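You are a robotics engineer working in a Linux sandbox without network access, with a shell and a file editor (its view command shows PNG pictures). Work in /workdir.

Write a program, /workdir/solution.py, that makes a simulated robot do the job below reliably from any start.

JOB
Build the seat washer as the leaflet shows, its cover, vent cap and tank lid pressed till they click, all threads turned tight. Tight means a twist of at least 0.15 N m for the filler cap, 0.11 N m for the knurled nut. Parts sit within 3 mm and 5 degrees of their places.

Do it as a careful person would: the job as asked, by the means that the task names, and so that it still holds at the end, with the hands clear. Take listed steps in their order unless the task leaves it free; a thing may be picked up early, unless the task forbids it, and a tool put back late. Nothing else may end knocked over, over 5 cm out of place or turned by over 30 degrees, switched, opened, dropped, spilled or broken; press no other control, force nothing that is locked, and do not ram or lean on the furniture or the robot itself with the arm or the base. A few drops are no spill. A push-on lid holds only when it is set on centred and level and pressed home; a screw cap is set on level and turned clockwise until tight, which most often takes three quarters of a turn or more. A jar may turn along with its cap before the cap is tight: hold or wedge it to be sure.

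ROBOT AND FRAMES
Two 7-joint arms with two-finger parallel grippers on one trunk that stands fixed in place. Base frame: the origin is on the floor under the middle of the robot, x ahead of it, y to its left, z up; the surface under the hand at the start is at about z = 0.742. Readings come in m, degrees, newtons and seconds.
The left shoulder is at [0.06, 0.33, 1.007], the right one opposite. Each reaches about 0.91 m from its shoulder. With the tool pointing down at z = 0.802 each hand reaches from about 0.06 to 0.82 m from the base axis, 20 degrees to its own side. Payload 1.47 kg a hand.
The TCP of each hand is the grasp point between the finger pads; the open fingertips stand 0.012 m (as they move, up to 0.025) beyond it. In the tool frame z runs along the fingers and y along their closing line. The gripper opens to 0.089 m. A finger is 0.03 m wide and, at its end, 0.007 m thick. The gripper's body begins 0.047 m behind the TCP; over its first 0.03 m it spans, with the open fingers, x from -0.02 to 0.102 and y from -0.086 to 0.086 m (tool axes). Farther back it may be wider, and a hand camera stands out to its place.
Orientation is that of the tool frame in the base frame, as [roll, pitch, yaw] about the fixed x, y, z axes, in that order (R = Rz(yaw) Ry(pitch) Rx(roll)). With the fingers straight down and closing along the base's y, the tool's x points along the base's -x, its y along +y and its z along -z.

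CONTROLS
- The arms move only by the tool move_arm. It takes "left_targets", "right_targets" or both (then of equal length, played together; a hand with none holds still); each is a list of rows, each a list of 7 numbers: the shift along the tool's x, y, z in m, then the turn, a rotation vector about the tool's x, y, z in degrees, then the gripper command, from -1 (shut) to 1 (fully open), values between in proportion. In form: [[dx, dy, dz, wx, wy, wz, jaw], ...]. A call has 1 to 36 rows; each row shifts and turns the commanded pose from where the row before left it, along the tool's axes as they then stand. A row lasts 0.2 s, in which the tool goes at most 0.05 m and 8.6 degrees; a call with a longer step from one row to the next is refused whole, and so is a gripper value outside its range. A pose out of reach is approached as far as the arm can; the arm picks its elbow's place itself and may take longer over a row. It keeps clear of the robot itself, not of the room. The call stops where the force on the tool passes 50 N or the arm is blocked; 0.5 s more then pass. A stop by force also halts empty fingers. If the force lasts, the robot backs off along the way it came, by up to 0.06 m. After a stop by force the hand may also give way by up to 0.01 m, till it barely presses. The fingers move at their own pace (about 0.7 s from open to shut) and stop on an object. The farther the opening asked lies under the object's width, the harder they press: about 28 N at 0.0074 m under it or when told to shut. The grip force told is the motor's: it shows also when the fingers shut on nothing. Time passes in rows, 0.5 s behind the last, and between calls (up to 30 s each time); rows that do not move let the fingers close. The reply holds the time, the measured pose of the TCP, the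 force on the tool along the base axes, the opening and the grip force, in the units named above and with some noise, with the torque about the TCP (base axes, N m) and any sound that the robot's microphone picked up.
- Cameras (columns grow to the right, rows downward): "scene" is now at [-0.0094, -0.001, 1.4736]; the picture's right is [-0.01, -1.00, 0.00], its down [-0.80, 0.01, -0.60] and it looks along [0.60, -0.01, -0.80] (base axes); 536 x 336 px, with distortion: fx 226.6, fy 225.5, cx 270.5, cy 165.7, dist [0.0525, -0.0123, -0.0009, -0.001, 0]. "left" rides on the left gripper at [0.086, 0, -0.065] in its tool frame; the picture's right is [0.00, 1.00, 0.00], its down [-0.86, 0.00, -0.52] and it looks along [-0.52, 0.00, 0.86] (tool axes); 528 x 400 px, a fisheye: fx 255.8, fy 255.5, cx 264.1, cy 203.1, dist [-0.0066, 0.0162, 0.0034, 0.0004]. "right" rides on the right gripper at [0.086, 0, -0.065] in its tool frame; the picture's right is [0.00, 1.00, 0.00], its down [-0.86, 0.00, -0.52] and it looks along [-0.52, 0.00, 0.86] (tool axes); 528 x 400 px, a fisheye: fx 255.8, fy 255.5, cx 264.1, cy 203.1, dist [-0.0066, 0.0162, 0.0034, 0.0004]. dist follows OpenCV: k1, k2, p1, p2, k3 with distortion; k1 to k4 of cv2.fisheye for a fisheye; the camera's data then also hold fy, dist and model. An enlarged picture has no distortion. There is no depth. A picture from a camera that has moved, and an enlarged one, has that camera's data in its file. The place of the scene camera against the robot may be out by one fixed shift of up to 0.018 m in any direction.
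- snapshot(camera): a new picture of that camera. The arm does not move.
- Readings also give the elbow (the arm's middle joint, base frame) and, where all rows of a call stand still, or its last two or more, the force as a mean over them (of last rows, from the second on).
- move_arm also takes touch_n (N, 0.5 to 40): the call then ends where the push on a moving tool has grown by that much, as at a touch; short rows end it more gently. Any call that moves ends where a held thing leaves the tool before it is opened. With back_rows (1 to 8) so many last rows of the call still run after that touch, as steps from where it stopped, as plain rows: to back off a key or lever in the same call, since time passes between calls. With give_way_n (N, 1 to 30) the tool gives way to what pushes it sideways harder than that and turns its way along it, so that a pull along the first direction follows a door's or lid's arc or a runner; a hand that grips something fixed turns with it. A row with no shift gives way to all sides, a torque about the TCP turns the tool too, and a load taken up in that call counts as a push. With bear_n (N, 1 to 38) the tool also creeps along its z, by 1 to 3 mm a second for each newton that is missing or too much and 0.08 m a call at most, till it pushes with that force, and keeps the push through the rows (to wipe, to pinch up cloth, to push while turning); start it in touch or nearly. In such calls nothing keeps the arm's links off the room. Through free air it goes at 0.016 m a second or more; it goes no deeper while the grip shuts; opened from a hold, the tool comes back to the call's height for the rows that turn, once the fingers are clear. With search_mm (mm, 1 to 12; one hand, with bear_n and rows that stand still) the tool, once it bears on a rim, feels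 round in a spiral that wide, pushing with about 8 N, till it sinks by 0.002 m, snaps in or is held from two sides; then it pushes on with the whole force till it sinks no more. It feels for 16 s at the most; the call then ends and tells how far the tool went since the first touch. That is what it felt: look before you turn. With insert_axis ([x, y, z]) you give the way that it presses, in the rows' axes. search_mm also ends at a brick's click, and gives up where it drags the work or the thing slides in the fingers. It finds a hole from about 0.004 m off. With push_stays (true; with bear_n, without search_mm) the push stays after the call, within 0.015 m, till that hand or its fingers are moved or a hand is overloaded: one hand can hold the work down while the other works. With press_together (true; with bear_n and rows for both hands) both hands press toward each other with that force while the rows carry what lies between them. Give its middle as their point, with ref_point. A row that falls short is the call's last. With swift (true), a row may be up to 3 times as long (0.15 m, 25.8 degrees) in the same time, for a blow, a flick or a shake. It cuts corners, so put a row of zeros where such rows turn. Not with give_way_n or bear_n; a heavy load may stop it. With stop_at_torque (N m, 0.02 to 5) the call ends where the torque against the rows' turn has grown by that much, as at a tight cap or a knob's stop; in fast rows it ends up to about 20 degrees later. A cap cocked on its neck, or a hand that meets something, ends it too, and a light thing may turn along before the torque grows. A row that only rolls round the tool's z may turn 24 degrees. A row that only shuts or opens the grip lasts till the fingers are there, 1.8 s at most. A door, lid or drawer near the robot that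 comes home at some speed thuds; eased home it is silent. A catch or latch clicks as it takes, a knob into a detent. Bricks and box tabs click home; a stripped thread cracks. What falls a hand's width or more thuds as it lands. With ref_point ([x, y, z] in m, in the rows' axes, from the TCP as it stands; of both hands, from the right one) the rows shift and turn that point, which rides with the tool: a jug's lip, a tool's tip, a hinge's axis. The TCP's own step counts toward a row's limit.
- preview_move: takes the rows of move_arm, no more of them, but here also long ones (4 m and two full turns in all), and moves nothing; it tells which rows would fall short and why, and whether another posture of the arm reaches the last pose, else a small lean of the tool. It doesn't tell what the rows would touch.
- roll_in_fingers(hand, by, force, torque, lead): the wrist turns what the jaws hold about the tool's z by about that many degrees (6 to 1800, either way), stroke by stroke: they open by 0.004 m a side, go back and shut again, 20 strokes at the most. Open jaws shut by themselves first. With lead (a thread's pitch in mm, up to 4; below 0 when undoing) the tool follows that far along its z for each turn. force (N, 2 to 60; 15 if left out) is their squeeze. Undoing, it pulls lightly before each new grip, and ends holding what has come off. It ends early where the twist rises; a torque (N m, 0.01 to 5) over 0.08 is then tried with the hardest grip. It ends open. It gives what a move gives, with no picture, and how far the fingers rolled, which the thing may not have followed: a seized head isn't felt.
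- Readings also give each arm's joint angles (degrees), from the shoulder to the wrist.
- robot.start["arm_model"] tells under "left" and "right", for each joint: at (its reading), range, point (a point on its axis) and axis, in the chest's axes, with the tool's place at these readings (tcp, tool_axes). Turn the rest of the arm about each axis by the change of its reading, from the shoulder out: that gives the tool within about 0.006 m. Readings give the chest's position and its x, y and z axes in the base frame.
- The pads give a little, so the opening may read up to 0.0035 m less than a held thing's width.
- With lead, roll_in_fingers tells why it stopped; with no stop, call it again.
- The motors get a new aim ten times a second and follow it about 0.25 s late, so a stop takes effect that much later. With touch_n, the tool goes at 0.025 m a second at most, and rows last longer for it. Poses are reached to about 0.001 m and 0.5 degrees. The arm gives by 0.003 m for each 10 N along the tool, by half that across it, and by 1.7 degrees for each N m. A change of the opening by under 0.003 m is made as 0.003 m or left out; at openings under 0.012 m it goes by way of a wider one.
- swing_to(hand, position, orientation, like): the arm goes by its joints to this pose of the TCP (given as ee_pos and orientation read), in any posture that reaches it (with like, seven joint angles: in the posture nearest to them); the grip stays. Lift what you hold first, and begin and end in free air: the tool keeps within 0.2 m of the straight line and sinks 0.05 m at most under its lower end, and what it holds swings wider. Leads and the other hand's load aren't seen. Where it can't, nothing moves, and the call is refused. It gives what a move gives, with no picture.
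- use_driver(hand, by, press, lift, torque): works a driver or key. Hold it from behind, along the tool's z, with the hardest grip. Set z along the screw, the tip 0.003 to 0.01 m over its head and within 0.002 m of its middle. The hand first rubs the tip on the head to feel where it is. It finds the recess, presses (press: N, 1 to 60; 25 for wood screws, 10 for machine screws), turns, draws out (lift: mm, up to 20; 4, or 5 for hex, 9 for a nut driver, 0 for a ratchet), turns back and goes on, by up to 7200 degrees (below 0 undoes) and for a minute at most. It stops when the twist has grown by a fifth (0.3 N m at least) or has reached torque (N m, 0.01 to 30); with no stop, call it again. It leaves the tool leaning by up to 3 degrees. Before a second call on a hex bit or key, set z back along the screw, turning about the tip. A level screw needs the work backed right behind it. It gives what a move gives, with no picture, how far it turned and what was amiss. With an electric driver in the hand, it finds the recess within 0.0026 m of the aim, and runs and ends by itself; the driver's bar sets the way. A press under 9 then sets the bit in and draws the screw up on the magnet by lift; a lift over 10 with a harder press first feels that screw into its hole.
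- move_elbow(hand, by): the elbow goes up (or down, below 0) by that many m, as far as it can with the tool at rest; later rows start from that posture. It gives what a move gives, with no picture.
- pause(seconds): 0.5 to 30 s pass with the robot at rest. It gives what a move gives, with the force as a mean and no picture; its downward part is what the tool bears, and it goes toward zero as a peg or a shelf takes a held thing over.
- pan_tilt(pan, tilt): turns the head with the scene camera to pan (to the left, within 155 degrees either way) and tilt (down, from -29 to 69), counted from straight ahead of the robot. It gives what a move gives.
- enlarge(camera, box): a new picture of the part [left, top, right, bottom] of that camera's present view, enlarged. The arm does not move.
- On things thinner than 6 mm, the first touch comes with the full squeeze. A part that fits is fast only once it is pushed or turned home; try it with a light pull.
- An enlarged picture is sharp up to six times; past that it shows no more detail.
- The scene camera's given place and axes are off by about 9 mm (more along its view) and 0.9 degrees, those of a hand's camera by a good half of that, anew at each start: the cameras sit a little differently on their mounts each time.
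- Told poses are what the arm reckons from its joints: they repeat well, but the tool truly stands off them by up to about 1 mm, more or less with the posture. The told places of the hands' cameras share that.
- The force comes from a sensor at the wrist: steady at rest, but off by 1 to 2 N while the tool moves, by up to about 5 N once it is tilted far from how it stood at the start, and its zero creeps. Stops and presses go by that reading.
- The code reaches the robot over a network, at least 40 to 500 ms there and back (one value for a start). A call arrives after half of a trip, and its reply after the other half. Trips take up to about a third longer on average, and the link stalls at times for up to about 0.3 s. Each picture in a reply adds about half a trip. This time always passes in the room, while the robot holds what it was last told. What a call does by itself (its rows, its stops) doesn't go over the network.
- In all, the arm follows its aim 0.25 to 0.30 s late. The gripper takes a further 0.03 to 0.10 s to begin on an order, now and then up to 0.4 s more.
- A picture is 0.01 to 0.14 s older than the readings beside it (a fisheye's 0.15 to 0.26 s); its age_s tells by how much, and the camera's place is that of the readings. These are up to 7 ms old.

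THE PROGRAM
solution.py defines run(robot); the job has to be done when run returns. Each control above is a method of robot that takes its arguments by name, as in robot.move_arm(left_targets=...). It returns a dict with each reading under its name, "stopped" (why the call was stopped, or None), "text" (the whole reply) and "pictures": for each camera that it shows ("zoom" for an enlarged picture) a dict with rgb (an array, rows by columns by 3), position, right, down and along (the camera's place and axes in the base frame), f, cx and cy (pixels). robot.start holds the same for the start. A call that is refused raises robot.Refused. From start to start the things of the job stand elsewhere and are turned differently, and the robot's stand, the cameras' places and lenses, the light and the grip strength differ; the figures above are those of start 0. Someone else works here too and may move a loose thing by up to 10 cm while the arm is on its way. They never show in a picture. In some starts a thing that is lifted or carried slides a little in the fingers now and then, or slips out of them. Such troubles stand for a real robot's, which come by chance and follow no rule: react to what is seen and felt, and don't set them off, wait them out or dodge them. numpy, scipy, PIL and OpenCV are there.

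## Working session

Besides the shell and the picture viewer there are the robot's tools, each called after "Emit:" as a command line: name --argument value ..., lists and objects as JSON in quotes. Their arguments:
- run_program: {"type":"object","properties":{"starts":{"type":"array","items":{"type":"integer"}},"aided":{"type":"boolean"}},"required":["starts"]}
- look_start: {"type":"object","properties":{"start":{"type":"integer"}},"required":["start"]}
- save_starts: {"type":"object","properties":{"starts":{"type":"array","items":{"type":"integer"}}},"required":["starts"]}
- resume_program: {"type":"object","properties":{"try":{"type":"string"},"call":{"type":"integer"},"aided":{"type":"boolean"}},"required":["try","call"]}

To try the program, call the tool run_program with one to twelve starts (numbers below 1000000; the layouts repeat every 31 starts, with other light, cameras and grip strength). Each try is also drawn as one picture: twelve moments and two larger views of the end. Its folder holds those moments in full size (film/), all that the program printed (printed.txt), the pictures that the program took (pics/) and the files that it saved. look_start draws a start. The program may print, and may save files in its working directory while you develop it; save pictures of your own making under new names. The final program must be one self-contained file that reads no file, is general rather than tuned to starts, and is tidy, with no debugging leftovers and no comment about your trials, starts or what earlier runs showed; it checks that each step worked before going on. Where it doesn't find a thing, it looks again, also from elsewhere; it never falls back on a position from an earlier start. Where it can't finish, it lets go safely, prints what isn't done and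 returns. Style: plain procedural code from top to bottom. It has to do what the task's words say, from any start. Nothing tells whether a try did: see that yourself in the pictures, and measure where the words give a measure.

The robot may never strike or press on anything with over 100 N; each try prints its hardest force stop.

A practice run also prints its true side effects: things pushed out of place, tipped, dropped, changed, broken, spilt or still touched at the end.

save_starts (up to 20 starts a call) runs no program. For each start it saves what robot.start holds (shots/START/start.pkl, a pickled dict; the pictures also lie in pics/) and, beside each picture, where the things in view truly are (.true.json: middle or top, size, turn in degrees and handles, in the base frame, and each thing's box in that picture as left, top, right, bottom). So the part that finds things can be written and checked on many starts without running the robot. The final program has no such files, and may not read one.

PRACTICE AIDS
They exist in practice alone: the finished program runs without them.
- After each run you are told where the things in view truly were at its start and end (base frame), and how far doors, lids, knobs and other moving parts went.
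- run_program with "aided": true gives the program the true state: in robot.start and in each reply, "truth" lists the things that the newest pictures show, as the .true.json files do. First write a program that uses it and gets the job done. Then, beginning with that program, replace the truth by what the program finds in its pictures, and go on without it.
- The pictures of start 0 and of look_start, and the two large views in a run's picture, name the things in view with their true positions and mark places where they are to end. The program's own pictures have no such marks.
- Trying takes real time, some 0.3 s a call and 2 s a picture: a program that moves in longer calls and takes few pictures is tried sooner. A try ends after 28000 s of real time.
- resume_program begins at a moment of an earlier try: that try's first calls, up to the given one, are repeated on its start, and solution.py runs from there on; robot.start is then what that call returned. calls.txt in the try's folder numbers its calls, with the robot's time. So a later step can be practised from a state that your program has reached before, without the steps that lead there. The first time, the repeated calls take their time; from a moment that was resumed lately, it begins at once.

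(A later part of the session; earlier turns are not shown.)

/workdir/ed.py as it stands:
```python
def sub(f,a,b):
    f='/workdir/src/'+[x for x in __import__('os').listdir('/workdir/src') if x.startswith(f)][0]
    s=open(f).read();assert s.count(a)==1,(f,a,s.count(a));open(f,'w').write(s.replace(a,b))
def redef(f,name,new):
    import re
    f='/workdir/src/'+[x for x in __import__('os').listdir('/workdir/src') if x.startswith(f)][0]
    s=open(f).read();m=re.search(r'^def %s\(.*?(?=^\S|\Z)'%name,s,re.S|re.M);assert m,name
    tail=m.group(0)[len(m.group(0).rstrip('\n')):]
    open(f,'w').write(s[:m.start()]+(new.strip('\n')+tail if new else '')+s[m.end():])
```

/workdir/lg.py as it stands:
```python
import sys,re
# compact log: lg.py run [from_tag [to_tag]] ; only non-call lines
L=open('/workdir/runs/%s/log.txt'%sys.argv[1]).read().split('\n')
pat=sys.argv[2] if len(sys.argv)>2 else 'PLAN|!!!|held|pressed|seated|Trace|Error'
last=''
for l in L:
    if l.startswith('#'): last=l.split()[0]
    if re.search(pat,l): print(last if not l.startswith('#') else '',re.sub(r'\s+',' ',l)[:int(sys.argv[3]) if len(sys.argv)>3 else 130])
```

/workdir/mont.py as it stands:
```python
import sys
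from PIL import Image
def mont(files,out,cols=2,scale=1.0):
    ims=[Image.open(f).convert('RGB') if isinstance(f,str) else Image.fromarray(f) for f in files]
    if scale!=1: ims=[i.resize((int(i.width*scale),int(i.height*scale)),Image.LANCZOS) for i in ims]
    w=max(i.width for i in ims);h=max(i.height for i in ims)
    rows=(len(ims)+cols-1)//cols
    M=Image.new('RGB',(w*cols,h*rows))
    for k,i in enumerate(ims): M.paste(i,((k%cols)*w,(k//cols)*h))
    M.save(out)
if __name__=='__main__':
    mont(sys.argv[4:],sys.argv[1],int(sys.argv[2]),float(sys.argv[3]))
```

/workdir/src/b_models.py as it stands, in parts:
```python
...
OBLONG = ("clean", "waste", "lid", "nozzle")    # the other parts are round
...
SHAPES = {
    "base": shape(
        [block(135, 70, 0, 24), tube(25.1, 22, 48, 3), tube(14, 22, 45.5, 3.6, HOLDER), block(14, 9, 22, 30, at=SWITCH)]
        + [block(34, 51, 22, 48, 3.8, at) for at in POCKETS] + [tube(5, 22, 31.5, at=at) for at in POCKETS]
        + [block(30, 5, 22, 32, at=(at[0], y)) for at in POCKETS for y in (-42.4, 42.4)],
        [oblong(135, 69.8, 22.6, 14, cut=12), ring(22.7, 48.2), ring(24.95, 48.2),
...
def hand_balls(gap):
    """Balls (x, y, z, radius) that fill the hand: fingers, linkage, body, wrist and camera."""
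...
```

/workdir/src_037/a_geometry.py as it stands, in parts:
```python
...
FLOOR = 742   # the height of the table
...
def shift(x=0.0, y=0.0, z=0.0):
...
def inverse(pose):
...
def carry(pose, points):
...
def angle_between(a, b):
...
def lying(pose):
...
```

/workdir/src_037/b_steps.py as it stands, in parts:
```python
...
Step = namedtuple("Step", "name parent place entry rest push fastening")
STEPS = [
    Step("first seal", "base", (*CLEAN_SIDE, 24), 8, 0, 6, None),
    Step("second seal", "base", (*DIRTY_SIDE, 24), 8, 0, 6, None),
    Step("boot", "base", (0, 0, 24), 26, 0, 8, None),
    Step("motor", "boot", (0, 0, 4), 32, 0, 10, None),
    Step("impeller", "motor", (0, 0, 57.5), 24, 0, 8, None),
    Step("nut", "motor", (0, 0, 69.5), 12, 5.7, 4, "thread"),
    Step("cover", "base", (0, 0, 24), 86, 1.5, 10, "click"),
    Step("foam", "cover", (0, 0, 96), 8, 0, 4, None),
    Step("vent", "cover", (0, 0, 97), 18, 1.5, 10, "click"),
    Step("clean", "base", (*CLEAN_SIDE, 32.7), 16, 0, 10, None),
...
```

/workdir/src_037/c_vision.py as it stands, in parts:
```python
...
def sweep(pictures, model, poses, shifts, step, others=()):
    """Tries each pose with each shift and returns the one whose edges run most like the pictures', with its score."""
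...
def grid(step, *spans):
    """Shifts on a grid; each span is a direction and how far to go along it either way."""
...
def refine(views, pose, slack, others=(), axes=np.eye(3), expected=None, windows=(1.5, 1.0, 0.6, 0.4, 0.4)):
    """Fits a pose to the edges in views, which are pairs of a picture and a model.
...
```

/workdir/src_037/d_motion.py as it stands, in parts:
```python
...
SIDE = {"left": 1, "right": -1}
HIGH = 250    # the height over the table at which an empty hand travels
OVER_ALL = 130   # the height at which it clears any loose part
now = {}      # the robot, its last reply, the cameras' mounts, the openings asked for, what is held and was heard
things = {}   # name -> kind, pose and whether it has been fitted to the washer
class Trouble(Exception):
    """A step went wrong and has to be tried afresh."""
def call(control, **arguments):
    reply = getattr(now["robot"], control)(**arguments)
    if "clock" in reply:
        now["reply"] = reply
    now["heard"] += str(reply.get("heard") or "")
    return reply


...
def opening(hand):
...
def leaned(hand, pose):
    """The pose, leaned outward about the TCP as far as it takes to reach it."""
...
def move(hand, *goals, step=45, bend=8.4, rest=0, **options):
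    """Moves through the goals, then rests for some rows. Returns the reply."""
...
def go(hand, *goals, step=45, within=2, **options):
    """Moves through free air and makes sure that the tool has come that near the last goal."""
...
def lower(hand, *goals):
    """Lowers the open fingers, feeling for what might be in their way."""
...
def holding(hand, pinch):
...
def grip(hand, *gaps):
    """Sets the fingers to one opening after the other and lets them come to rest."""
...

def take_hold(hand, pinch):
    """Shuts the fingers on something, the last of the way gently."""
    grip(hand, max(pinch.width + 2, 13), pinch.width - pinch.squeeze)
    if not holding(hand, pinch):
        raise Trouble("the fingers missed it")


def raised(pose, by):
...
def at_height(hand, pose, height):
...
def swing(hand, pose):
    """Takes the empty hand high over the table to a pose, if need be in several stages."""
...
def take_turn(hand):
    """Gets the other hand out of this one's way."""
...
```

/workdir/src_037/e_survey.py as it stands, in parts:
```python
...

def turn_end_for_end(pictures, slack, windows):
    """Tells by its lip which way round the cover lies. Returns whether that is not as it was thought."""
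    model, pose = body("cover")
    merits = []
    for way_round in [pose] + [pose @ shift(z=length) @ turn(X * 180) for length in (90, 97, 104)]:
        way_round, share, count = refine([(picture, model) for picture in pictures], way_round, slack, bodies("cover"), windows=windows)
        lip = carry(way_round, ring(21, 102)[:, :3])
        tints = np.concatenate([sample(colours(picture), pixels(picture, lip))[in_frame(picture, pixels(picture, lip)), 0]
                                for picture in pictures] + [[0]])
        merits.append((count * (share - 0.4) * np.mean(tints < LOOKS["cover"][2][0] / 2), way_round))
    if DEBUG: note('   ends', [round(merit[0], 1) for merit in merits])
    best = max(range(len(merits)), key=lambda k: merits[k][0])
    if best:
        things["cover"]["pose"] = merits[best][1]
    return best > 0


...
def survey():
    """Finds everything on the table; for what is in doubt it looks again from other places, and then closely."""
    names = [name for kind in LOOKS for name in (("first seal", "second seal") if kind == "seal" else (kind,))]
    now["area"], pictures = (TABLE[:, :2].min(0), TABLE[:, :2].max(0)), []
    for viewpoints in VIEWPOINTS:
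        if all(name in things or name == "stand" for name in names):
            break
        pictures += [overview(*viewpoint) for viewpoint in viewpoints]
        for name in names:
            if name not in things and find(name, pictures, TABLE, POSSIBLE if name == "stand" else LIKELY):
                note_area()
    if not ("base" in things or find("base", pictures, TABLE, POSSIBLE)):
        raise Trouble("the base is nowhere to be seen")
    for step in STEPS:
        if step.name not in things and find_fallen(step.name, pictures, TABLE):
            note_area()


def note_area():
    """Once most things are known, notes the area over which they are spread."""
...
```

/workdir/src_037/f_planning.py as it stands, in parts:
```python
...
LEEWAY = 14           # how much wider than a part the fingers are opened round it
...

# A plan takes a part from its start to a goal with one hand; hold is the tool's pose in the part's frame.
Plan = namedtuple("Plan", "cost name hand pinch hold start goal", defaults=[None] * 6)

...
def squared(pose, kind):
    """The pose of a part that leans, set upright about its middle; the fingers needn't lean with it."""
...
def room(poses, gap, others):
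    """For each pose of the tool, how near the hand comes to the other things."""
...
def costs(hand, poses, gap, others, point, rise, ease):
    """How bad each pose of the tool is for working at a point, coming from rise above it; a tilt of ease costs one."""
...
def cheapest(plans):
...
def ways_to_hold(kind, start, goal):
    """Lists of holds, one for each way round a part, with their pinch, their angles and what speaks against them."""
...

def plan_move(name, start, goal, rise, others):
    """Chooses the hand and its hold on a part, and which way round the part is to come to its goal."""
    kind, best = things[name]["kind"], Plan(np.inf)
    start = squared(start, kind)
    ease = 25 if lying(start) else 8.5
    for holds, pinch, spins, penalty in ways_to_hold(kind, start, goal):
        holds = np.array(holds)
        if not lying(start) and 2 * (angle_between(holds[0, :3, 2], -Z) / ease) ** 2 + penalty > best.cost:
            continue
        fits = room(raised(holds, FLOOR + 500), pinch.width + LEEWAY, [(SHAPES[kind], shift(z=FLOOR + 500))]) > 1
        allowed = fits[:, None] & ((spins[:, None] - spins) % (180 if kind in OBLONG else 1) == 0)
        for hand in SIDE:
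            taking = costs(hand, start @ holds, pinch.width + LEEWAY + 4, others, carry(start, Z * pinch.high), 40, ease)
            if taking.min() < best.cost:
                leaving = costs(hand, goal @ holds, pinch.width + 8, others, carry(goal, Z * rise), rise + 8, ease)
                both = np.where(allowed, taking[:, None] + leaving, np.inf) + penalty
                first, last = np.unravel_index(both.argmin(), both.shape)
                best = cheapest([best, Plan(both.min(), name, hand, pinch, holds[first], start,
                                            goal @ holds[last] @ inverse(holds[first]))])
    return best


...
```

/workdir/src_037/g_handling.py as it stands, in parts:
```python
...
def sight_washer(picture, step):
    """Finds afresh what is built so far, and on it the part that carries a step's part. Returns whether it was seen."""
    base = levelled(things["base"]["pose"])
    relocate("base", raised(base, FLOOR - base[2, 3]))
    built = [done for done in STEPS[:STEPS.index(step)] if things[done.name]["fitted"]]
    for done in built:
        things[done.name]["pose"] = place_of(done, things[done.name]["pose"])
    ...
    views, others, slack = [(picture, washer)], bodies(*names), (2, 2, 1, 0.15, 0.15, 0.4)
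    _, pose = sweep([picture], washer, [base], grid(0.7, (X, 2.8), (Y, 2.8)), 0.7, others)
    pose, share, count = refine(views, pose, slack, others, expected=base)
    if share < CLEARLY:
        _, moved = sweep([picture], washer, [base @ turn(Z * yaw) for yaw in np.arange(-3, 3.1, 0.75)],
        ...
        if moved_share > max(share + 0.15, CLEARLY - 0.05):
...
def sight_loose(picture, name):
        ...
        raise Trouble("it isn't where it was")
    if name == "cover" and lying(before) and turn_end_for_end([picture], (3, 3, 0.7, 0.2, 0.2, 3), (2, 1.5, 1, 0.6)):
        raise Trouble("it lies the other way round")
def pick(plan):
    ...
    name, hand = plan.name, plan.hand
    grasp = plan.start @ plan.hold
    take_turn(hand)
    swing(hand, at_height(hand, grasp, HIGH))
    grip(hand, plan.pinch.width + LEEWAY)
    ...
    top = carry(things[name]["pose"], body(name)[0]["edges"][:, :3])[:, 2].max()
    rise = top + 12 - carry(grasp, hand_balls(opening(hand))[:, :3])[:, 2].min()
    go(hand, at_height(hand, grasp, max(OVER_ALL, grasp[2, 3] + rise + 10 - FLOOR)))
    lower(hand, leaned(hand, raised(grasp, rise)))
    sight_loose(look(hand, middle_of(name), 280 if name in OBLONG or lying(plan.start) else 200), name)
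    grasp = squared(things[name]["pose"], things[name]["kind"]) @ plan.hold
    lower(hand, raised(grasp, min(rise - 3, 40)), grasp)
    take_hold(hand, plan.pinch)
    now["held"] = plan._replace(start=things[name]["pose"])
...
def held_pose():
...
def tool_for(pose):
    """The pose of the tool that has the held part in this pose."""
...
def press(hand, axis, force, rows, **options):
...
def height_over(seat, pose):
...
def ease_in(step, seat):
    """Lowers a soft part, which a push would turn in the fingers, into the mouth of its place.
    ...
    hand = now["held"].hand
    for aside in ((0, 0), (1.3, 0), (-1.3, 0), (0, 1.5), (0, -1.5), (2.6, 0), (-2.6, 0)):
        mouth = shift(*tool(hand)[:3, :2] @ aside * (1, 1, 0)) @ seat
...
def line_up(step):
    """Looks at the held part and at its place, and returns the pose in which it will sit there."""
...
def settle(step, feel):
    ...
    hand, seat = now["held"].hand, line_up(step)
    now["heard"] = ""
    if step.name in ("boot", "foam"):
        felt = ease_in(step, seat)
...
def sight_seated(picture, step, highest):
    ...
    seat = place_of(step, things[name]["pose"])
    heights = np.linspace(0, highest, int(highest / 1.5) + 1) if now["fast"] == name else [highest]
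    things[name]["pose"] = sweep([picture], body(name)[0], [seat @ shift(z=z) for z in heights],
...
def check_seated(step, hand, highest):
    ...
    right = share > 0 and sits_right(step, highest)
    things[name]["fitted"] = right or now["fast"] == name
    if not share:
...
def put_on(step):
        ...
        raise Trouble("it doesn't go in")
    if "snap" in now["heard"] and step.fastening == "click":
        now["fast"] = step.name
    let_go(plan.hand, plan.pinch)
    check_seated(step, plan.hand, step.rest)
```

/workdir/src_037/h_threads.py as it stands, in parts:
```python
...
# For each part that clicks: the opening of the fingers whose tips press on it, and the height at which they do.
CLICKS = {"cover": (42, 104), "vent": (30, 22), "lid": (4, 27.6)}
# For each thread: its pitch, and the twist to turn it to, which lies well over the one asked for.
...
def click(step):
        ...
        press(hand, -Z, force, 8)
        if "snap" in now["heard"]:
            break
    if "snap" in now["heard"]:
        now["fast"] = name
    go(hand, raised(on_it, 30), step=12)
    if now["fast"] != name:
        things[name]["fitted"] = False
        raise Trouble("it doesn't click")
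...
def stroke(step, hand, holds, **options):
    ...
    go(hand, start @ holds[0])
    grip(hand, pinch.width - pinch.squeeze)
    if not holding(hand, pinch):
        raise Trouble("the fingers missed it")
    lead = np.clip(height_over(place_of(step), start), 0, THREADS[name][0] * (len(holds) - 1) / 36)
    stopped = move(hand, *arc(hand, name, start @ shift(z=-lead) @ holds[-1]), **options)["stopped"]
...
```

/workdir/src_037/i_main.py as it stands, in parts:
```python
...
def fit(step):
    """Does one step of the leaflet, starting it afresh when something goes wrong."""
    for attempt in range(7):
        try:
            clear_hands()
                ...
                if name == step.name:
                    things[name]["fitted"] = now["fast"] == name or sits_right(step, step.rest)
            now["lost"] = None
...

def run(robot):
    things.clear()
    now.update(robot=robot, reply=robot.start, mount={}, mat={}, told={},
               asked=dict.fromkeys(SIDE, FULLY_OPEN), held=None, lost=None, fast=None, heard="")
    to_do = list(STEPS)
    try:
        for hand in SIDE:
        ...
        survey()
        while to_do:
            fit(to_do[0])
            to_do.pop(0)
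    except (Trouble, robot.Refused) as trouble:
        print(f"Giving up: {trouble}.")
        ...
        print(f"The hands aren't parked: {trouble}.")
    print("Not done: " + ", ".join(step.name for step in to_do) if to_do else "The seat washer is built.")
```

```bash
cd /workdir; cat t36.py; python3 t36.py lid | tail -70 | cut -c1-220
```

```text
import glob,re,sys
for d in sorted(glob.glob('runs/03[457]_start*')):
    L=open(d+'/log.txt').read().split('\n')
    k=[i for i,l in enumerate(L) if l.startswith('=== checkpoint '+sys.argv[1])]
    if not k: continue
    out=[];cnt=0
    for l in L[k[0]+1:]:
        if l.startswith('==='): break
        if l.startswith('#') and ('bear_n' in l or 'snap' in l or "'touch_n': 4" in l):
            m=re.search(r"\[([\d.]+), (-?[\d.]+), ([\d.]+)\] F \[(.*?)\]",l)
            b=re.search(r"'bear_n': (\d+)",l)
            out.append('%s z%s F(%s)%s'%(b.group(1)+'N' if b else 't',m.group(3),m.group(4).replace(' ',''),' SNAP' if 'snap' in l else ''))
    print(d[5:],' | '.join(out[:6]))
034_start1 10N z903.7 F(-4.9,-1.6,10.1) | t z917.8 F(-0.2,-0.7,0.5) | 22N z916.4 F(-7.2,-2.7,22.3) SNAP
034_start2 10N z905.0 F(-5.1,-0.3,10.1) | t z918.6 F(-1.6,-0.9,3.5) SNAP | 22N z918.2 F(-8.5,-0.5,22.4)
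034_start4 10N z904.3 F(-5.2,-2.1,9.6) | t z918.2 F(0.1,-0.3,0.5) | 22N z916.8 F(-8.1,-3.2,22.7) SNAP
034_start5 
034_start7 10N z903.6 F(-1.8,-0.5,9.7) | t z917.3 F(0.4,0.2,2.4) | 22N z915.4 F(-7.1,-0.3,21.5) SNAP
034_start8 10N z903.5 F(-0.7,0.0,9.3) | t z903.8 F(0.8,0.5,0.1) SNAP | t z918.2 F(0.7,0.4,0.8) | 22N z917.6 F(-7.6,-0.9,22.9)
034_start9 10N z910.3 F(-1.8,-0.9,10.0) | 10N z910.2 F(-1.2,3.4,7.7) | 10N z910.2 F(-1.0,-1.0,9.4) | t z924.2 F(-0.6,0.0,0.4) | 22N z921.8 F(-0.8,-0.4,19.7) | 30N z921.5 F(-3.0,-1.8,30.2)
035_start10 10N z905.1 F(-4.8,-1.3,9.4) | t z918.2 F(0.1,-0.1,1.0) | 22N z916.6 F(-8.9,-2.3,22.0) SNAP
035_start13 10N z903.8 F(-5.1,-1.0,9.5) | t z918.3 F(-0.6,-0.1,0.9) | 22N z916.3 F(-9.5,-0.6,21.4) SNAP
035_start14 10N z904.4 F(-3.6,-2.7,8.9) SNAP | t z917.8 F(0.1,0.4,1.5) | 22N z917.4 F(-7.2,-3.3,22.5)
035_start31 10N z903.7 F(-4.6,-1.5,9.7) | t z917.7 F(0.4,-0.4,1.3) | 22N z916.1 F(-5.9,-1.4,22.0) SNAP
035_start32 10N z904.8 F(-4.6,-1.3,9.6) | t z918.3 F(0.1,-0.2,0.4) | 22N z916.9 F(-6.3,-1.8,22.7) SNAP
035_start36 10N z905.5 F(-3.3,-0.5,9.8) | t z921.8 F(-0.2,0.3,1.2) SNAP | 22N z921.9 F(-6.2,-1.7,21.7)
035_start39 10N z908.4 F(-0.5,-0.2,8.1) | 10N z905.4 F(-5.1,-1.3,9.2) | t z918.0 F(-0.3,-0.5,0.4) | 22N z916.7 F(-10.1,-1.6,22.4) SNAP
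037_start11 10N z912.1 F(-6.9,-1.8,9.0) | t z918.3 F(-1.2,0.4,-1.0) | 22N z917.2 F(-10.7,-5.1,22.5) SNAP
037_start12 10N z904.6 F(-6.8,-2.2,10.2) | t z918.3 F(-2.1,0.9,0.8) | 22N z916.4 F(-9.3,-4.3,21.7) SNAP
037_start15 10N z903.6 F(-5.4,-1.4,9.6) | t z918.3 F(-0.3,-0.3,0.1) SNAP | 22N z917.9 F(-6.1,-1.1,21.7)
037_start31 10N z903.7 F(-4.8,-1.1,9.7) | t z917.9 F(-0.2,0.2,0.7) SNAP | 22N z917.3 F(-8.9,-2.2,23.0)
037_start32 10N z904.9 F(-4.8,-1.9,10.2) | t z918.5 F(0.1,-0.9,0.7) SNAP | 22N z918.3 F(-6.9,-3.6,22.2)
037_start33 10N z903.7 F(-4.4,-1.3,9.8) | t z918.6 F(0.4,-0.5,0.6) | 22N z917.0 F(-8.8,-2.5,22.2) SNAP
037_start34 10N z904.3 F(-5.6,-1.3,9.2) | t z918.1 F(-1.0,-0.5,0.6) | 22N z916.6 F(-10.2,-1.5,22.7) SNAP
037_start35 10N z909.7 F(-1.6,-1.4,9.5) | t z921.2 F(0.0,-0.2,0.9) | 22N z920.8 F(-4.9,-2.0,22.3) | 30N z920.8 F(-5.7,-3.1,29.4) | 38N z920.9 F(-7.1,-4.3,38.6) | t z918.8 F(1.0,0.0,0.9) SNAP
037_start37 10N z903.8 F(-4.3,-2.1,9.8) | t z919.6 F(-0.9,-0.4,1.4) | 22N z918.3 F(-9.1,-4.6,22.4) SNAP
037_start38 10N z903.9 F(-5.4,-1.3,9.9) | t z918.5 F(-0.4,-0.3,1.0) | 22N z916.9 F(-10.2,-2.0,21.7) SNAP
```

```bash
cd /workdir; cat > e1.py <<'EOF'
exec(open('/workdir/ed.py').read())
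# 1 cover ends
sub('e_survey','def turn_end_for_end(pictures, slack, windows):','def turn_end_for_end(pictures, slack, windows, margin=1):')
sub('e_survey','''    best = max(range(len(merits)), key=lambda k: merits[k][0])
    if best:
        things["cover"]["pose"] = merits[best][1]
    return best > 0
''','''    merit, way_round = max(merits[1:], key=lambda found: found[0])
    if merit > margin * max(merits[0][0], 0):
        things["cover"]["pose"] = way_round
        return True
    return False
''')
sub('g_','(3, 3, 0.7, 0.2, 0.2, 3), (2, 1.5, 1, 0.6)):','(3, 3, 0.7, 0.2, 0.2, 3), (2, 1.5, 1, 0.6), 1.5):')
# 2 clicks
sub('d_','''    now["heard"] += str(reply.get("heard") or "")
''','''    sounds = str(reply.get("heard") or "")
    now["catches"] += sounds.count("snap") - sounds.count("pop")
    if "snap" in sounds and now["step"] in CLICKS:
        now["fast"].add(now["step"])
''')
sub('d_',"the openings asked for, what is held and was heard","the openings asked for, what is held, what is fast")
sub('g_','''    now["heard"] = ""
''','')
sub('g_','if now["fast"] == name else [highest]','if name in now["fast"] else [highest]')
sub('g_','right or now["fast"] == name','right or name in now["fast"]')
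sub('g_','''    if "snap" in now["heard"] and step.fastening == "click":
        now["fast"] = step.name
''','')
sub('h_','''        if "snap" in now["heard"]:
            break
    if "snap" in now["heard"]:
        now["fast"] = name
    go(hand, raised(on_it, 30), step=12)
    if now["fast"] != name:
''','''        if name in now["fast"] and now["catches"] >= len(now["fast"] & set(CLICKS)):
            break
    go(hand, raised(on_it, 30), step=12)
    if name not in now["fast"]:
''')
sub('h_','    now["fast"] = name\n    if name == "nut":','    now["fast"].add(name)\n    if name == "nut":')
sub('h_','"vent": (30, 22), "lid": (4, 27.6)','"vent": (30, 23), "lid": (4, 27)')
sub('i_','now["fast"] == name or','name in now["fast"] or')
sub('i_','''    for attempt in range(7):
''','''    now["step"] = step.name
    for _ in range(7):
''')
sub('i_','''def run(robot):''','''def check_catches():
    """Presses once more if a catch was heard to come open; the vent passes the push on to the cover."""
    for step in STEPS:
        if step.name in ("vent", "lid") and now["catches"] < len(CLICKS):
            fit(step)
    if now["catches"] < len(CLICKS):
        raise Trouble("a catch has come open")


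def run(robot):''')
sub('i_','''held=None, lost=None, fast=None, heard="")
    to_do = list(STEPS)
''','''step=None, held=None, lost=None, fast=set(), catches=0)
    to_do = [step.name for step in STEPS] + ["the last check"]
''')
sub('i_','''        while to_do:
            fit(to_do[0])
            to_do.pop(0)
''','''        for step in STEPS:
            fit(step)
            to_do.remove(step.name)
        check_catches()
        to_do.clear()
''')
sub('i_','", ".join(step.name for step in to_do)','", ".join(to_do)')
# 3 take_hold
redef('d_','take_hold','''
def take_hold(hand, pinch, gently=True):
    """Shuts the fingers on something; gently, they first slow down just short of it."""
    gap = pinch.width - pinch.squeeze
    grip(hand, *([max(pinch.width + 2, 13), gap] if gently else [gap]))
    if not holding(hand, pinch):   # they may not have come to rest yet
        grip(hand, gap)
    if not holding(hand, pinch):
        grip(hand, max(pinch.width, opening(hand)) + 8)
        raise Trouble("the fingers missed it")
''')
sub('h_','''    grip(hand, pinch.width - pinch.squeeze)
    if not holding(hand, pinch):
        raise Trouble("the fingers missed it")
''','''    take_hold(hand, pinch, gently=False)
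''')
# 4 foam
sub('b_steps','Step("foam", "cover", (0, 0, 96), 8,','Step("foam", "cover", (0, 0, 96), 7,')
sub('g_','((0, 0), (1.3, 0), (-1.3, 0), (0, 1.5), (0, -1.5), (2.6, 0), (-2.6, 0))','((0, 0), (0.9, 0), (-0.9, 0), (0, 1.2), (0, -1.2), (1.8, 0), (-1.8, 0))')
# 5 places
sub('b_steps','"boot", (0, 0, 4),','"boot", (0, 0, 4.2),')
sub('b_steps','(0, 0, 57.5)','(0, 0, 57.9)')
sub('b_steps','(0, 0, 69.5)','(0, 0, 69.8)')
sub('b_steps','"cover", (0, 0, 97),','"cover", (0, 0, 96.3),')
EOF
python3 e1.py; python3 t38.py foam | cut -c1-250 | tail -40; python3 t38.py boot | cut -c1-250 | tail -40
```

```text
034_start1 P8 t97.7 b95.2 h-1.19 g39.6 [ 0.85 d[-0.52 1.38 0.84]]
034_start2 P0 t96.9 b94.6 h0.02 g39.5 [ 0.73 d[1.35 0.86 1.67]]
034_start4 P0 t99.1 b94.3 h-2.1 g39.9 [ 0.81 d[0.78 0.47 1.29]]
034_start5 P0 t97.5 b93.7 h-1.12 g39.5 [ 0.87 d[1.21 0.37 1.35]]
034_start7 P8 !! P8 t99.7 b95.3 h-1.29 g39.6 [ 0.76 d[0.4 0.45 1.66]]
034_start8 P0 t94.7 b94.4 h-0.58 g40.0 [ 0.78 d[0.99 0.28 1.46]]
034_start9 P8 !! P8 t95.9 b95.7 h-0.97 g39.6 [ 0.82 d[-0.25 0.01 1.07]]
035_start10 P0 e97.9 t96.4 b96.0 h0.77 g35.9 [ 0.93 d[1.08 0.82 1.69]]
035_start13 P0 e98.1 t96.9 b96.8 h1.22 g35.2 [ 0.93 d[0.86 0.18 1.47]]
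035_start14 P16 e98.9 t98.5 b98.3 h1.13 g35.6 [ 0.89 d[0.76 0.62 1.76]]
035_start31 P0 e97.9 t96.1 b96.0 h0.48 g35.7 [ 0.96 d[0.79 0.48 1.48]]
035_start32 P8 e99.8 t98.7 b98.6 h-0.04 g36.1 [ 0.97 d[-0.34 0.82 1.06]]
035_start36 P0 e97.7 t96.8 b96.7 h0.83 g35.2 [ 0.94 d[1.12 0.67 2.63]]
035_start39 P0 e96.0 t95.5 b95.4 h1.14 g36.0 [ 0.9 d[1.4 0.57 1.89]]
037_start11 P8 !! P8 e01.4 e98.9 t97.8 b97.7 h1.24 g35.7 [ 0.9 d[1.86 1.31 2.44]]
037_start12 P0 !! P0 e96.6 t95.7 b95.6 h1.28 g34.7 [ 0.92 d[1.02 0.59 1.51]]
037_start15 P0 e98.4 t97.9 b97.9 h0.9 g35.3 [ 0.9 d[ 1.05 -0.71 1.61]]
037_start31 P0 e00.2 e98.9 e00.1 e00.2 e99.6 e99.5 e00.1 t99.6 b99.1 h3.92 g35.3 [ 0.85 d[-1.98 -1.16 5.6 ]] [ 0.78 d[ 0.79 -1.44 10.1 ]] !! P0 e99.2 t97.9 b97.7 h1.89 g35.3 [ 0.94 d[0.32 0.98 1.68]]
037_start32 P8 e99.8 t98.6 b98.5 h0.08 g36.1 [ 0.96 d[-0.47 1.09 1.05]]
037_start33 P0 e97.0 t96.5 b96.4 h1.22 g35.6 [ 0.93 d[1.2 0.47 1.68]]
037_start34 P8 e00.5 e00.0 e00.8 e00.8 e00.7 e00.3 e00.9 t00.7 b00.3 h4.47 g35.5 s97.8 h1.97 g35.5 [ 0.9 d[-0.51 -0.54 6.2 ]] [ 0.84 d[ 0.76 -3.54 9.45]] !! P8 e02.6 e00.0 e00.1 e00.0 e99.6 t99.5 b99.4 h3.25 g35.5 [ 1.0 d[0.36 0.23 4.03]] [ 1.0 d[0.2
037_start35 P0 e00.2 e97.5 t96.1 b96.1 h1.21 g35.7 [ 0.91 d[1.59 0.9 1.71]]
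037_start37 P0 e98.1 t96.1 b96.1 h0.34 g36.0 [ 0.9 d[ 1.28 -0.55 1.24]]
037_start38 P8 e01.9 e00.3 e01.2 e01.2 e01.2 e99.5 t98.7 b96.9 h0.82 g35.9 [ 0.89 d[1.97 0.78 1.77]]
037_start40 P8 e97.7 t97.0 b96.9 h0.66 g35.6 [ 0.9 d[ 0.23 -0.79 1.46]]
034_start1 P12 t19.0 b17.0 h-1.95 g34.8 [ 0.97 d[ 0.09 -0.09 0.3 ]]
034_start2 P0 t39.1 b27.5 h10.39 g34.0 s20.6 h3.49 g34.0 [ 0.88 d[ 1.62 0.25 16.44]] !! P0 t17.7 b17.6 h1.89 g34.0 [ 0.82 d[ 0.64 0.03 -0.01]]
034_start4 P0 !! P0 t40.1 b27.4 h9.76 g33.8 s20.1 h2.45 g33.8 [ 0.86 d[-3.23 2.24 16.25]] !! P0 t37.3 b17.8 h-0.22 g35.0 [ 0.94 d[-0.08 0.21 0.04]]
034_start5 P0 !! P4 t18.3 b17.6 h-0.1 g33.8 [ 0.94 d[ 0.23 -0.28 0.09]]
034_start6 P0 !! !! !! !! !! !! !! !! !!
034_start7 P0 t16.7 b15.4 h-0.8 g34.1 [ 0.94 d[-0.3 0.52 0.22]]
034_start8 P0 t17.2 b15.4 h-1.65 g34.0 [ 0.96 d[-0.29 0.2 0.1 ]]
034_start9 P0 t17.1 b15.0 h-2.4 g34.4 [ 0.96 d[ 0.27 0.5 -0.22]]
035_start10 P0 e37.1 t17.4 b14.5 h-2.33 g34.4 [ 0.94 d[ 0.13 -0.43 0.38]]
035_start13 P0 e36.3 t17.4 b15.3 h-1.17 g33.7 [ 0.94 d[-0.44 0.3 0.36]]
035_start14 P0 e36.6 t17.1 b14.9 h-1.94 g34.4 [ 0.96 d[ 0.35 -0.21 0.25]]
035_start31 P0 e36.8 t17.3 b15.4 h-1.3 g33.6 [ 0.97 d[-0.23 -0.04 0.38]]
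035_start32 P12 e40.2 t20.8 b17.6 h-3.05 g34.6 [ 0.97 d[ 0.48 -0.18 0.28]]
035_start34 P0 !! P120 e81.4 P60 e81.5 P0 e39.6 e38.1 t19.4 b16.0 h-1.96 g34.5 [ 0.64 d[-0.56 0.21 -1.01]]
035_start36 P0 e39.2 e40.4 e39.3 e37.0 t17.9 b15.1 h-2.4 g34.3 [ 0.88 d[-0.22 -0.53 0.08]]
035_start39 P0 e36.9 t17.2 b14.3 h-2.42 g34.3 [ 0.91 d[-0.19 0.41 0.18]]
035_start40 P0 e38.1 t18.4 b15.4 h-2.53 g34.4 [ 0.95 d[-0.19 0.22 0.23]]
037_start11 P0 e37.6 t17.9 b14.7 h-3.17 g34.8 [ 0.88 d[-0.42 0.49 0.02]]
037_start12 P8 e38.5 e37.0 t17.7 b16.1 h-0.84 g33.6 [ 0.93 d[0.21 0.57 0.01]]
037_start15 P0 e37.5 t17.6 b15.9 h-1.15 g33.8 [ 0.93 d[0.2 0.42 0.16]]
037_start31 P0 e37.1 t17.7 b15.4 h-1.99 g34.0 [ 0.98 d[-0.33 0.39 0.24]]
037_start32 P12 e40.7 t21.4 b18.6 h-2.74 g34.6 [ 0.96 d[ 0.12 -0.5 0.36]]
037_start33 P0 e36.3 t18.3 b15.7 h-1.73 g34.3 [ 0.96 d[-0.16 -0.32 0.28]]
037_start34 P0 e37.2 t17.4 b14.7 h-2.53 g34.5 [ 0.89 d[0.16 0.07 0.02]]
037_start35 P0 e35.2 t16.9 b15.0 h-1.18 g34.4 [ 0.96 d[ 0.03 -0.63 0.32]]
037_start37 P0 e37.2 t17.7 b14.5 h-2.38 g34.3 [ 0.95 d[0.16 0.49 0.16]]
037_start38 P0 e37.4 t17.6 b14.9 h-2.13 g34.4 [ 0.94 d[-0.35 0.12 0.24]]
037_start40 P0 e37.3 t17.5 b15.2 h-2.2 g34.4 [ 0.95 d[-0.27 0.51 -0.01]]
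037_start6 P0 !!
```

```bash
cd /workdir; cat > e2.py <<'EOF'
exec(open('/workdir/ed.py').read())
sub('h_','"lid": (4, 27)','"lid": (4, 27.6)')
redef('g_','settle','''
def push_in(step, seat, searches):
    """Pushes the held part down into its seat, feeling round for the way in if need be. Returns whether it went in."""
    hand = now["held"].hand
    move(hand, tool_for(seat @ shift(z=step.rest - 3)), step=4, touch_n=3)
    for options in [{}] + [{"search_mm": width} for width in searches]:
        press(hand, -seat[:3, 2], step.push, 6 + (height_over(seat, held_pose()) - step.rest) / 2, **options)
        if not holding(hand, now["held"].pinch):
            raise Trouble("it slipped out of the fingers")
        if height_over(seat, held_pose()) < step.rest + min(4, (step.entry - step.rest) / 2):
            things[step.name]["pose"] = seat @ shift(z=step.rest)
            return True
    return False


def settle(step, feel):
    """Lines the held part up and lowers it into its place. Returns whether it went in."""
    hand, seat = now["held"].hand, line_up(step)
    if step.name in ("boot", "foam"):
        mouth = ease_in(step, seat)
        went_in = mouth is not None and push_in(step, mouth, [])
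    else:
        go(hand, tool_for(seat @ shift(z=step.entry + 2)))
        went_in = push_in(step, seat, [feel])
    if not went_in:
        go(hand, tool_for(seat @ shift(z=step.entry + 8)), step=10)
    return went_in
''')
# 6 washer
sub('g_','''    _, pose = sweep([picture], washer, [base], grid(0.7, (X, 2.8), (Y, 2.8)), 0.7, others)
    pose, share, count = refine(views, pose, slack, others, expected=base)
''','''    _, nudged = sweep([picture], washer, [base], grid(0.7, (X, 2.8), (Y, 2.8)), 0.7, others)
    pose, share, count = refine(views, base, slack, others)
    nudged, nudged_share, _ = refine(views, nudged, slack, others, expected=base)
    if nudged_share > share + 0.04:
        pose, share = nudged, nudged_share
''')
EOF
python3 e2.py; cat t34.py t10.py
```

```text
exec(open('drops.py').read())
S=[s for s in samples() if s['c'] is not None and s['c'][2]>700];part=int(sys.argv[1]);only=[int(a) for a in sys.argv[2:]]
for i,s in list(enumerate(S))[part::2]:
    if only and i not in only: continue
    pose=pickle.load(open('/tmp/fallen%d.pkl'%i,'rb'));name=s['name'];k=kind_of(name)
    if i in(28,72): continue
    restore(rawpic(s['run'],s['ids'][-1]));pose=rested(SHAPES[k],pose);things[name]['pose']=pose
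    if lean_of(pose)<1 and pose[2,3]<743: continue
    step=[x for x in STEPS if x.name==name][0]
    for d in STEPS[:STEPS.index(step)]:
        things.setdefault(d.name,dict(kind=kind_of(d.name)));things[d.name].update(pose=place_of(d),fitted=True)
    for n in list(things):
        if n not in(name,'base') and n!=step.parent and clearance(name,pose,[body(n)])<-4: del things[n]
    t=time.time();out=[]
    for _ in range(5):
        try: plan,final=plan_step(step)
        except Trouble: out.append('NONE');break
        out.append('%s%.0f'%('' if plan.name==name else plan.name+':',plan.cost)+('' if final else '>%.0f'%lean_of(plan.goal)))
        if final: break
        things[plan.name]['pose']=plan.goal
    else: out.append('LOOP')
    print(i,k,'t%.0f'%lean_of(pose),'low%.0f'%(lowest(SHAPES[k],pose)-FLOOR),pose[:2,3].round(),' '.join(out),'%.0fs'%(time.time()-t),flush=True)
exec(open('dv.py').read())
S=sys.argv[1:]
for s in S:
    th,now['area']=pickle.load(open('/tmp/found_%s.pkl'%s,'rb'));things.clear();things.update(th)
    out=[];t0=time.time()
    for st in STEPS:
        n=st[0];o=n.replace(' seal','')[:4]+':';big=0
        for k in range(5):
            try: p,final=plan_step(st)
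            except Trouble: o+='FAIL';big=1;break
            o+='%s%.0f%s%.0f%s'%('' if p.name==n else '('+p.name+')',p.cost,p.hand[0].upper(),angle_between(p.hold[:3,2],-Z),'b'*PINCHES[things[p.name]['kind']].index(p.pinch))
            big|=p.cost>33 or not final or p.pinch!=PINCHES[things[p.name]['kind']][0] or n=='cover'
            if final:break
            things[p.name]['pose']=p.goal;o+='>'
        if big:out.append(o)
        things[n].update(pose=place_of(st),fitted=True)
    print(s,'%.0fs'%(time.time()-t0),' '.join(out),flush=True)
```

```bash
cd /workdir; export OMP_NUM_THREADS=1; cp -r src /tmp/src_pre7; python3 build.py - ; (python3 t34.py 0 > /tmp/a0.txt 2>&1 &  python3 t34.py 1 > /tmp/a1.txt 2>&1; wait); cat /tmp/a0.txt /tmp/a1.txt | sort -n | cut -c1-120
```

```text
1972 lines
1 clean t108 low35 [597. 109.] NONE 12s
2 waste t98 low0 [702.  21.] NONE 6s
4 float t90 low0 [ 431. -147.] 16>0 9 2s
5 nut t91 low0 [534. 188.] NONE 38s
9 boot t66 low25 [538. -53.] 20>0 14 2s
10 cap t179 low0 [526. 308.] 30>90 17 14s
11 float t90 low0 [ 512. -277.] 27>90 21>0 10 4s
13 strainer t73 low0 [743. -58.] 37 3s
14 motor t89 low0 [ 490. -118.] cover:21>0 22>89 22 42s
15 nozzle t75 low0 [479. -42.] NONE 1s
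16 cover t110 low30 [ 512. -132.] 23>90 20 1s
18 seal t2 low23 [ 703. -123.] 32>0 29 5s
19 strainer t72 low0 [567. -39.] 28 0s
20 cap t180 low0 [731. 111.] 29>90 18 4s
23 lid t2 low9 [ 654. -336.] 10 0s
25 float t90 low22 [ 680. -149.] NONE 13s
26 impeller t4 low23 [692. -59.] NONE 13s
30 cap t90 low0 [679. 209.] 29 0s
31 foam t42 low25 [ 626. -202.] 28>0 17 1s
32 lid t47 low28 [ 632. -191.] NONE 2s
33 clean t93 low0 [755. 107.] NONE 7s
35 clean t90 low0 [494. 346.] 87 9s
36 lid t2 low8 [ 597. -303.] 10 0s
37 seal t1 low49 [669.  87.] 28 1s
41 foam t18 low25 [ 647. -130.] 32 1s
42 nozzle t77 low0 [ 756. -115.] NONE 1s
43 float t89 low0 [ 602. -254.] 23>89 17>0 9 2s
44 impeller t131 low26 [649. 107.] NONE 14s
45 motor t89 low0 [529. 335.] 20>89 21 5s
46 clean t92 low0 [651. 355.] 21 0s
51 strainer t177 low0 [531. -43.] 25>90 31 2s
52 motor t90 low0 [642. 118.] 36 0s
55 float t87 low0 [ 750. -327.] 38>87 15>0 9 12s
56 waste t0 low48 [733. -54.] NONE 13s
60 motor t64 low26 [648. 111.] 28 0s
62 cap t133 low25 [697. 148.] NONE 8s
63 lid t25 low31 [690. -14.] NONE 25s
64 cover t90 low0 [502. -33.] 28 0s
66 nut t73 low0 [596. 129.] NONE 26s
67 waste t89 low0 [ 880. -233.] 26 0s
70 impeller t88 low0 [560. 102.] 23 0s
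71 lid t3 low8 [ 562. -326.] 16 0s
73 boot t88 low0 [604. 265.] 29>88 23>0 15 4s
74 cover t90 low0 [447. 187.] 18 0s
75 strainer t179 low0 [708. 285.] 29>90 33 3s
76 motor t83 low0 [556. 105.] 32>83 21 20s
79 strainer t73 low0 [568. 134.] 26 0s
82 cap t92 low0 [721. 129.] 22>92 18 1s
83 clean t90 low0 [ 847. -161.] 30>90 18 8s
```

```bash
cd /workdir; export OMP_NUM_THREADS=1; cat > e3.py <<'EOF'
exec(open('/workdir/ed.py').read())
sub('f_','''# A plan takes a part from its start to a goal with one hand; hold is the tool's pose in the part's frame.
Plan = namedtuple("Plan", "cost name hand pinch hold start goal", defaults=[None] * 6)''','''# A plan takes a part from its start to a goal with one hand. hold is the tool's pose in the part's frame;
# the hand comes straight down to a point that lies back from there along the fingers.
Plan = namedtuple("Plan", "cost name hand pinch hold back start goal", defaults=[None] * 7)''')
redef('f_','plan_move','''
def way_in(kind, start, holds, gap):
    """How far back from the holds the hand has to come down so as to pass the part itself, and for which it does."""
    aloft = raised(start, 500)
    itself = [(SHAPES[kind], aloft)]
    fits = room(aloft @ holds, gap, itself) > 1
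    for back in (0, 30) if lying(start) and fits.any() else ():
        passes = np.min([room(raised(aloft @ holds @ shift(z=-back), by), gap, itself) for by in (0, 10, 22, 36, 50)], 0) > 1
        if back or (fits & passes).any():
            return back, fits & passes
    return 0, fits


def plan_move(name, start, goal, rise, others):
    """Chooses the hand and its hold on a part, and which way round the part is to come to its goal."""
    kind, best = things[name]["kind"], Plan(np.inf)
    start = squared(start, kind)
    ease = 25 if lying(start) else 8.5
    for holds, pinch, spins, penalty in ways_to_hold(kind, start, goal):
        holds = np.array(holds)
        if not lying(start) and 2 * (angle_between(holds[0, :3, 2], -Z) / ease) ** 2 + penalty > best.cost:
            continue
        back, fits = way_in(kind, start, holds, pinch.width + LEEWAY)
        allowed = fits[:, None] & ((spins[:, None] - spins) % (180 if kind in OBLONG else 1) == 0)
        for hand in SIDE:
            taking = np.max([costs(hand, start @ holds @ shift(z=-z), pinch.width + LEEWAY + 4, others,
                                   carry(start, Z * pinch.high), 40, ease) for z in {0, back}], 0)
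            if taking.min() < best.cost:
                leaving = costs(hand, goal @ holds, pinch.width + 8, others, carry(goal, Z * rise), rise + 8, ease)
                both = np.where(allowed, taking[:, None] + leaving, np.inf) + penalty + back / 6
                first, last = np.unravel_index(both.argmin(), both.shape)
                best = cheapest([best, Plan(both.min(), name, hand, pinch, holds[first], back, start,
                                            goal @ holds[last] @ inverse(holds[first]))])
    return best
''')
sub('g_','''    grasp = plan.start @ plan.hold
    take_turn(hand)
    swing(hand, at_height(hand, grasp, HIGH))''','''    ready = plan.start @ plan.hold @ shift(z=-plan.back)
    take_turn(hand)
    swing(hand, at_height(hand, ready, HIGH))''')
sub('g_','''    rise = top + 12 - carry(grasp, hand_balls(opening(hand))[:, :3])[:, 2].min()
    go(hand, at_height(hand, grasp, max(OVER_ALL, grasp[2, 3] + rise + 10 - FLOOR)))
    lower(hand, leaned(hand, raised(grasp, rise)))
''','''    rise = top + 12 - carry(ready, hand_balls(opening(hand))[:, :3])[:, 2].min()
    go(hand, at_height(hand, ready, max(OVER_ALL, ready[2, 3] + rise + 10 - FLOOR)))
    lower(hand, leaned(hand, raised(ready, rise)))
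''')
sub('g_','''    lower(hand, raised(grasp, min(rise - 3, 40)), grasp)
''','''    ready = grasp @ shift(z=-plan.back)
    lower(hand, raised(ready, min(rise - 3, 40)), ready, grasp)
''')
EOF
python3 e3.py; sed -i "s/'' if final else '>%.0f'%lean_of(plan.goal)))/'' if final else '>%.0f'%lean_of(plan.goal))+'B'*(plan.back>0))/" t34.py;  python3 build.py - ; (python3 t34.py 0 > /tmp/b0.txt 2>&1 &  python3 t34.py 1 > /tmp/b1.txt 2>&1; wait); diff <(cat /tmp/a0.txt /tmp/a1.txt | sort -n | sed 's/ [0-9]*s$//') <(cat /tmp/b0.txt /tmp/b1.txt | sort -n| sed 's/ [0-9]*s$//')
```

```text
1987 lines
40c40
< 67 waste t89 low0 [ 880. -233.] 26
---
> 67 waste t89 low0 [ 880. -233.] 31B
```

```bash
cd /workdir; python3 lg.py 037_start40 '!!!|PLAN waste|SEEK|sought|checkpoint (waste|float)' 200 | tail -40; cat dv.py | head -60
```

```text
#115 !!! motor: it slipped out of the fingers
#116 SEEK motor
#134  sought motor [587.03 342.41 742. ] tilt 0.0 yaw 0.0
#181 !!! nut: it slipped out of the fingers
#182 SEEK nut
#200  sought nut [569.11 179.94 742. ] tilt 0.0 yaw 154.2
#307 !!! cover: it lies the other way round
#315 !!! cover: it lies the other way round
#508 === checkpoint waste call 508
#509 PLAN waste final 14 right pinch 59 tilt 0 from [ 741. -206. 742.] roll 79 to [685. -39. 776.] roll -24
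#520 !!! waste: it slipped out of the fingers
#520 SEEK waste
#538  sought waste [ 873.44 -196.91 771.54] tilt 90.1 yaw 61.6
#538 PLAN waste final 25 right pinch 9 tilt 30 from [ 873. -197. 772.] roll -10 to [685. -39. 776.] roll -103
#545 !!! waste: the fingers met something
#546 PLAN waste final 25 right pinch 9 tilt 30 from [ 872. -197. 772.] roll -9 to [685. -39. 776.] roll -103
#553 !!! waste: the fingers met something
#554 PLAN waste final 25 right pinch 9 tilt 30 from [ 873. -197. 772.] roll -10 to [685. -39. 776.] roll -103
#561 !!! waste: the fingers met something
#562 PLAN waste final 25 right pinch 9 tilt 30 from [ 873. -197. 772.] roll -10 to [685. -39. 776.] roll -103
#569 !!! waste: the fingers met something
#570 PLAN waste final 25 right pinch 9 tilt 30 from [ 873. -197. 773.] roll -10 to [685. -39. 776.] roll -103
#577 !!! waste: the fingers met something
#578 PLAN waste final 25 right pinch 9 tilt 31 from [ 872. -197. 773.] roll -10 to [685. -39. 776.] roll -103
#585 !!! waste: the fingers met something
#585 !!! Giving up: the waste can't be fitted.
#587 !!! Not done: waste, float, lid, nozzle
import glob,pickle,sys,time
for f in sorted(glob.glob('/workdir/src/[a-y]_*.py')): exec(compile(open(f).read(),f,'exec'))
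from mont import mont
np.set_printoptions(precision=2,suppress=True,linewidth=170)
def oldpic(p,mount=None):
    T=np.eye(4);T[:3,3]=p['tool'][0]*1000;T[:3,:3]=p['tool'][1]
    return develop(dict(rgb=p['rgb'],f=p['f'],centre=np.array([p['cx'],p['cy']]),tool=T,camera=T@(CAMERA_MOUNT if mount is None else mount),gap=p.get('gap',.0888)*1000))
def oldmount(c):
    return CAMERA_MOUNT@shift(*c[:3]*1000)@turn(np.degrees(c[3:]))
def overlay(pic,items,sc=1,gamma=False):
    im=pic['rgb']
    if gamma: im=(np.sqrt(im/255.)*255).astype(np.uint8)
    im=cv2.resize(im,None,fx=sc,fy=sc,interpolation=cv2.INTER_CUBIC)
    for model,pose,others in items:
        for p in pixels(pic,carry(pose,outline(pic,model,pose,others)[:,:3])):
            cv2.circle(im,(int(((p[0]+.5)*sc-.5)*16),int(((p[1]+.5)*sc-.5)*16)),14,(255,0,255),-1,cv2.LINE_AA,4)
    return im
def pstr(T): return '%s tilt %.1f yaw %.1f'%(T[:3,3].round(2),angle_between(T[:3,2],Z),bearing(T[:3,0]))
def fitparams(make,g,pics,poses,slack=(5,5,1.0,.3,.3,10),prior=0.3):
    """fit named dimensions of a model (edges only) over pictures"""
    from scipy.optimize import least_squares
    K=list(g);x0=np.array([g[k] for k in K],float);x=x0.copy();P0=list(poses);poses=list(poses);n=len(pics)
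    for w in(2,1.5,1.0,.7,.5,.5):
        m=make(dict(zip(K,x)));M=[]
        for i,p in enumerate(pics):
            eye=p['camera'][:3,3];E=m['edges'];W=carry(poses[i],E[:,:3])
            ok=in_frame(p,pixels(p,W))&unhidden(W,eye,m,poses[i],-.35)&unhidden(W,eye,hand_shape(p['gap']),p['tool'],-.1)
            at,nr=edge_normals(p,poses[i],E);d,s=nearest_edges(p,at,nr,max(1.5,w*pixels_per_mm(p,poses[i][:3,3])));M.append((at+nr*d[:,None],nr,ok&(s>2)))
        def mk(i,d): return shift(*d[:3])@turn(d[3:],P0[i][:3,3])@P0[i]
        def res(v):
            E=make(dict(zip(K,v)))['edges'];D=v[len(K):].reshape(n,6)
            return np.concatenate([((pixels(p,carry(mk(i,D[i]),E[:,:3]))-M[i][0])*M[i][1]).sum(1)*M[i][2] for i,p in enumerate(pics)]+[(v[:len(K)]-x0)*prior,(D/slack).ravel()*2])
        D=np.zeros(n*6) if w==2 else v[len(K):]
        v=least_squares(res,np.r_[x,D],loss='soft_l1',f_scale=.6,max_nfev=12).x;x=v[:len(K)];poses=[mk(i,v[len(K):].reshape(n,6)[i]) for i in range(n)]
    return dict(zip(K,x.round(2).tolist())),poses
def loadpic(run,i):
    f=open('/workdir/runs/%s/p%04d.pkl'%(run,i),'rb');p=pickle.load(f);p['rgb']=cv2.imdecode(p['png'],1);p['marks']=[]
    if int(run[:3])<30: p['camera']=p['tool']@FINGER_OFFSET@inverse(p['tool'])@p['camera']
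    while True:
        try: p['marks'].append(pickle.load(f))
        except EOFError: break
    if p.get('mat') is None:
        try: p['mat']=mat_colour(p)
        except Exception: pass
    return develop(p)
def restore(p):
    things.clear();things.update(pickle.loads(pickle.dumps(p['things'])));now.update(p['now'])
def showpics(run,ids,out='v.png',cols=3,sc=1,dots=True,gamma=True):
    ims=[]
    for i in ids:
        p=loadpic(run,i);restore(p)
        for n,T in p['marks']: things[n]['pose']=T
        ims.append(overlay(p,[(*body(n),bodies(n)) for n in dict(p['marks'])] if dots else [],1,gamma)[::-1,::-1])
    mont(ims,out,cols,sc)
import json
TRUE = {"washer base": "base", "clean tank": "clean", "strainer": "strainer", "waste tank": "waste", "float": "float", "motor boot": "boot", "motor": "motor", "impeller": "impeller",
        "foam filter": "foam", "brush nozzle": "nozzle", "filler cap": "cap", "tank lid": "lid", "knurled nut": "nut", "motor cover": "cover", "tank seal": "seal", "vent cap": "vent"}
def truth(s):
    d={}
    for c in ('scene','left','right'):
```

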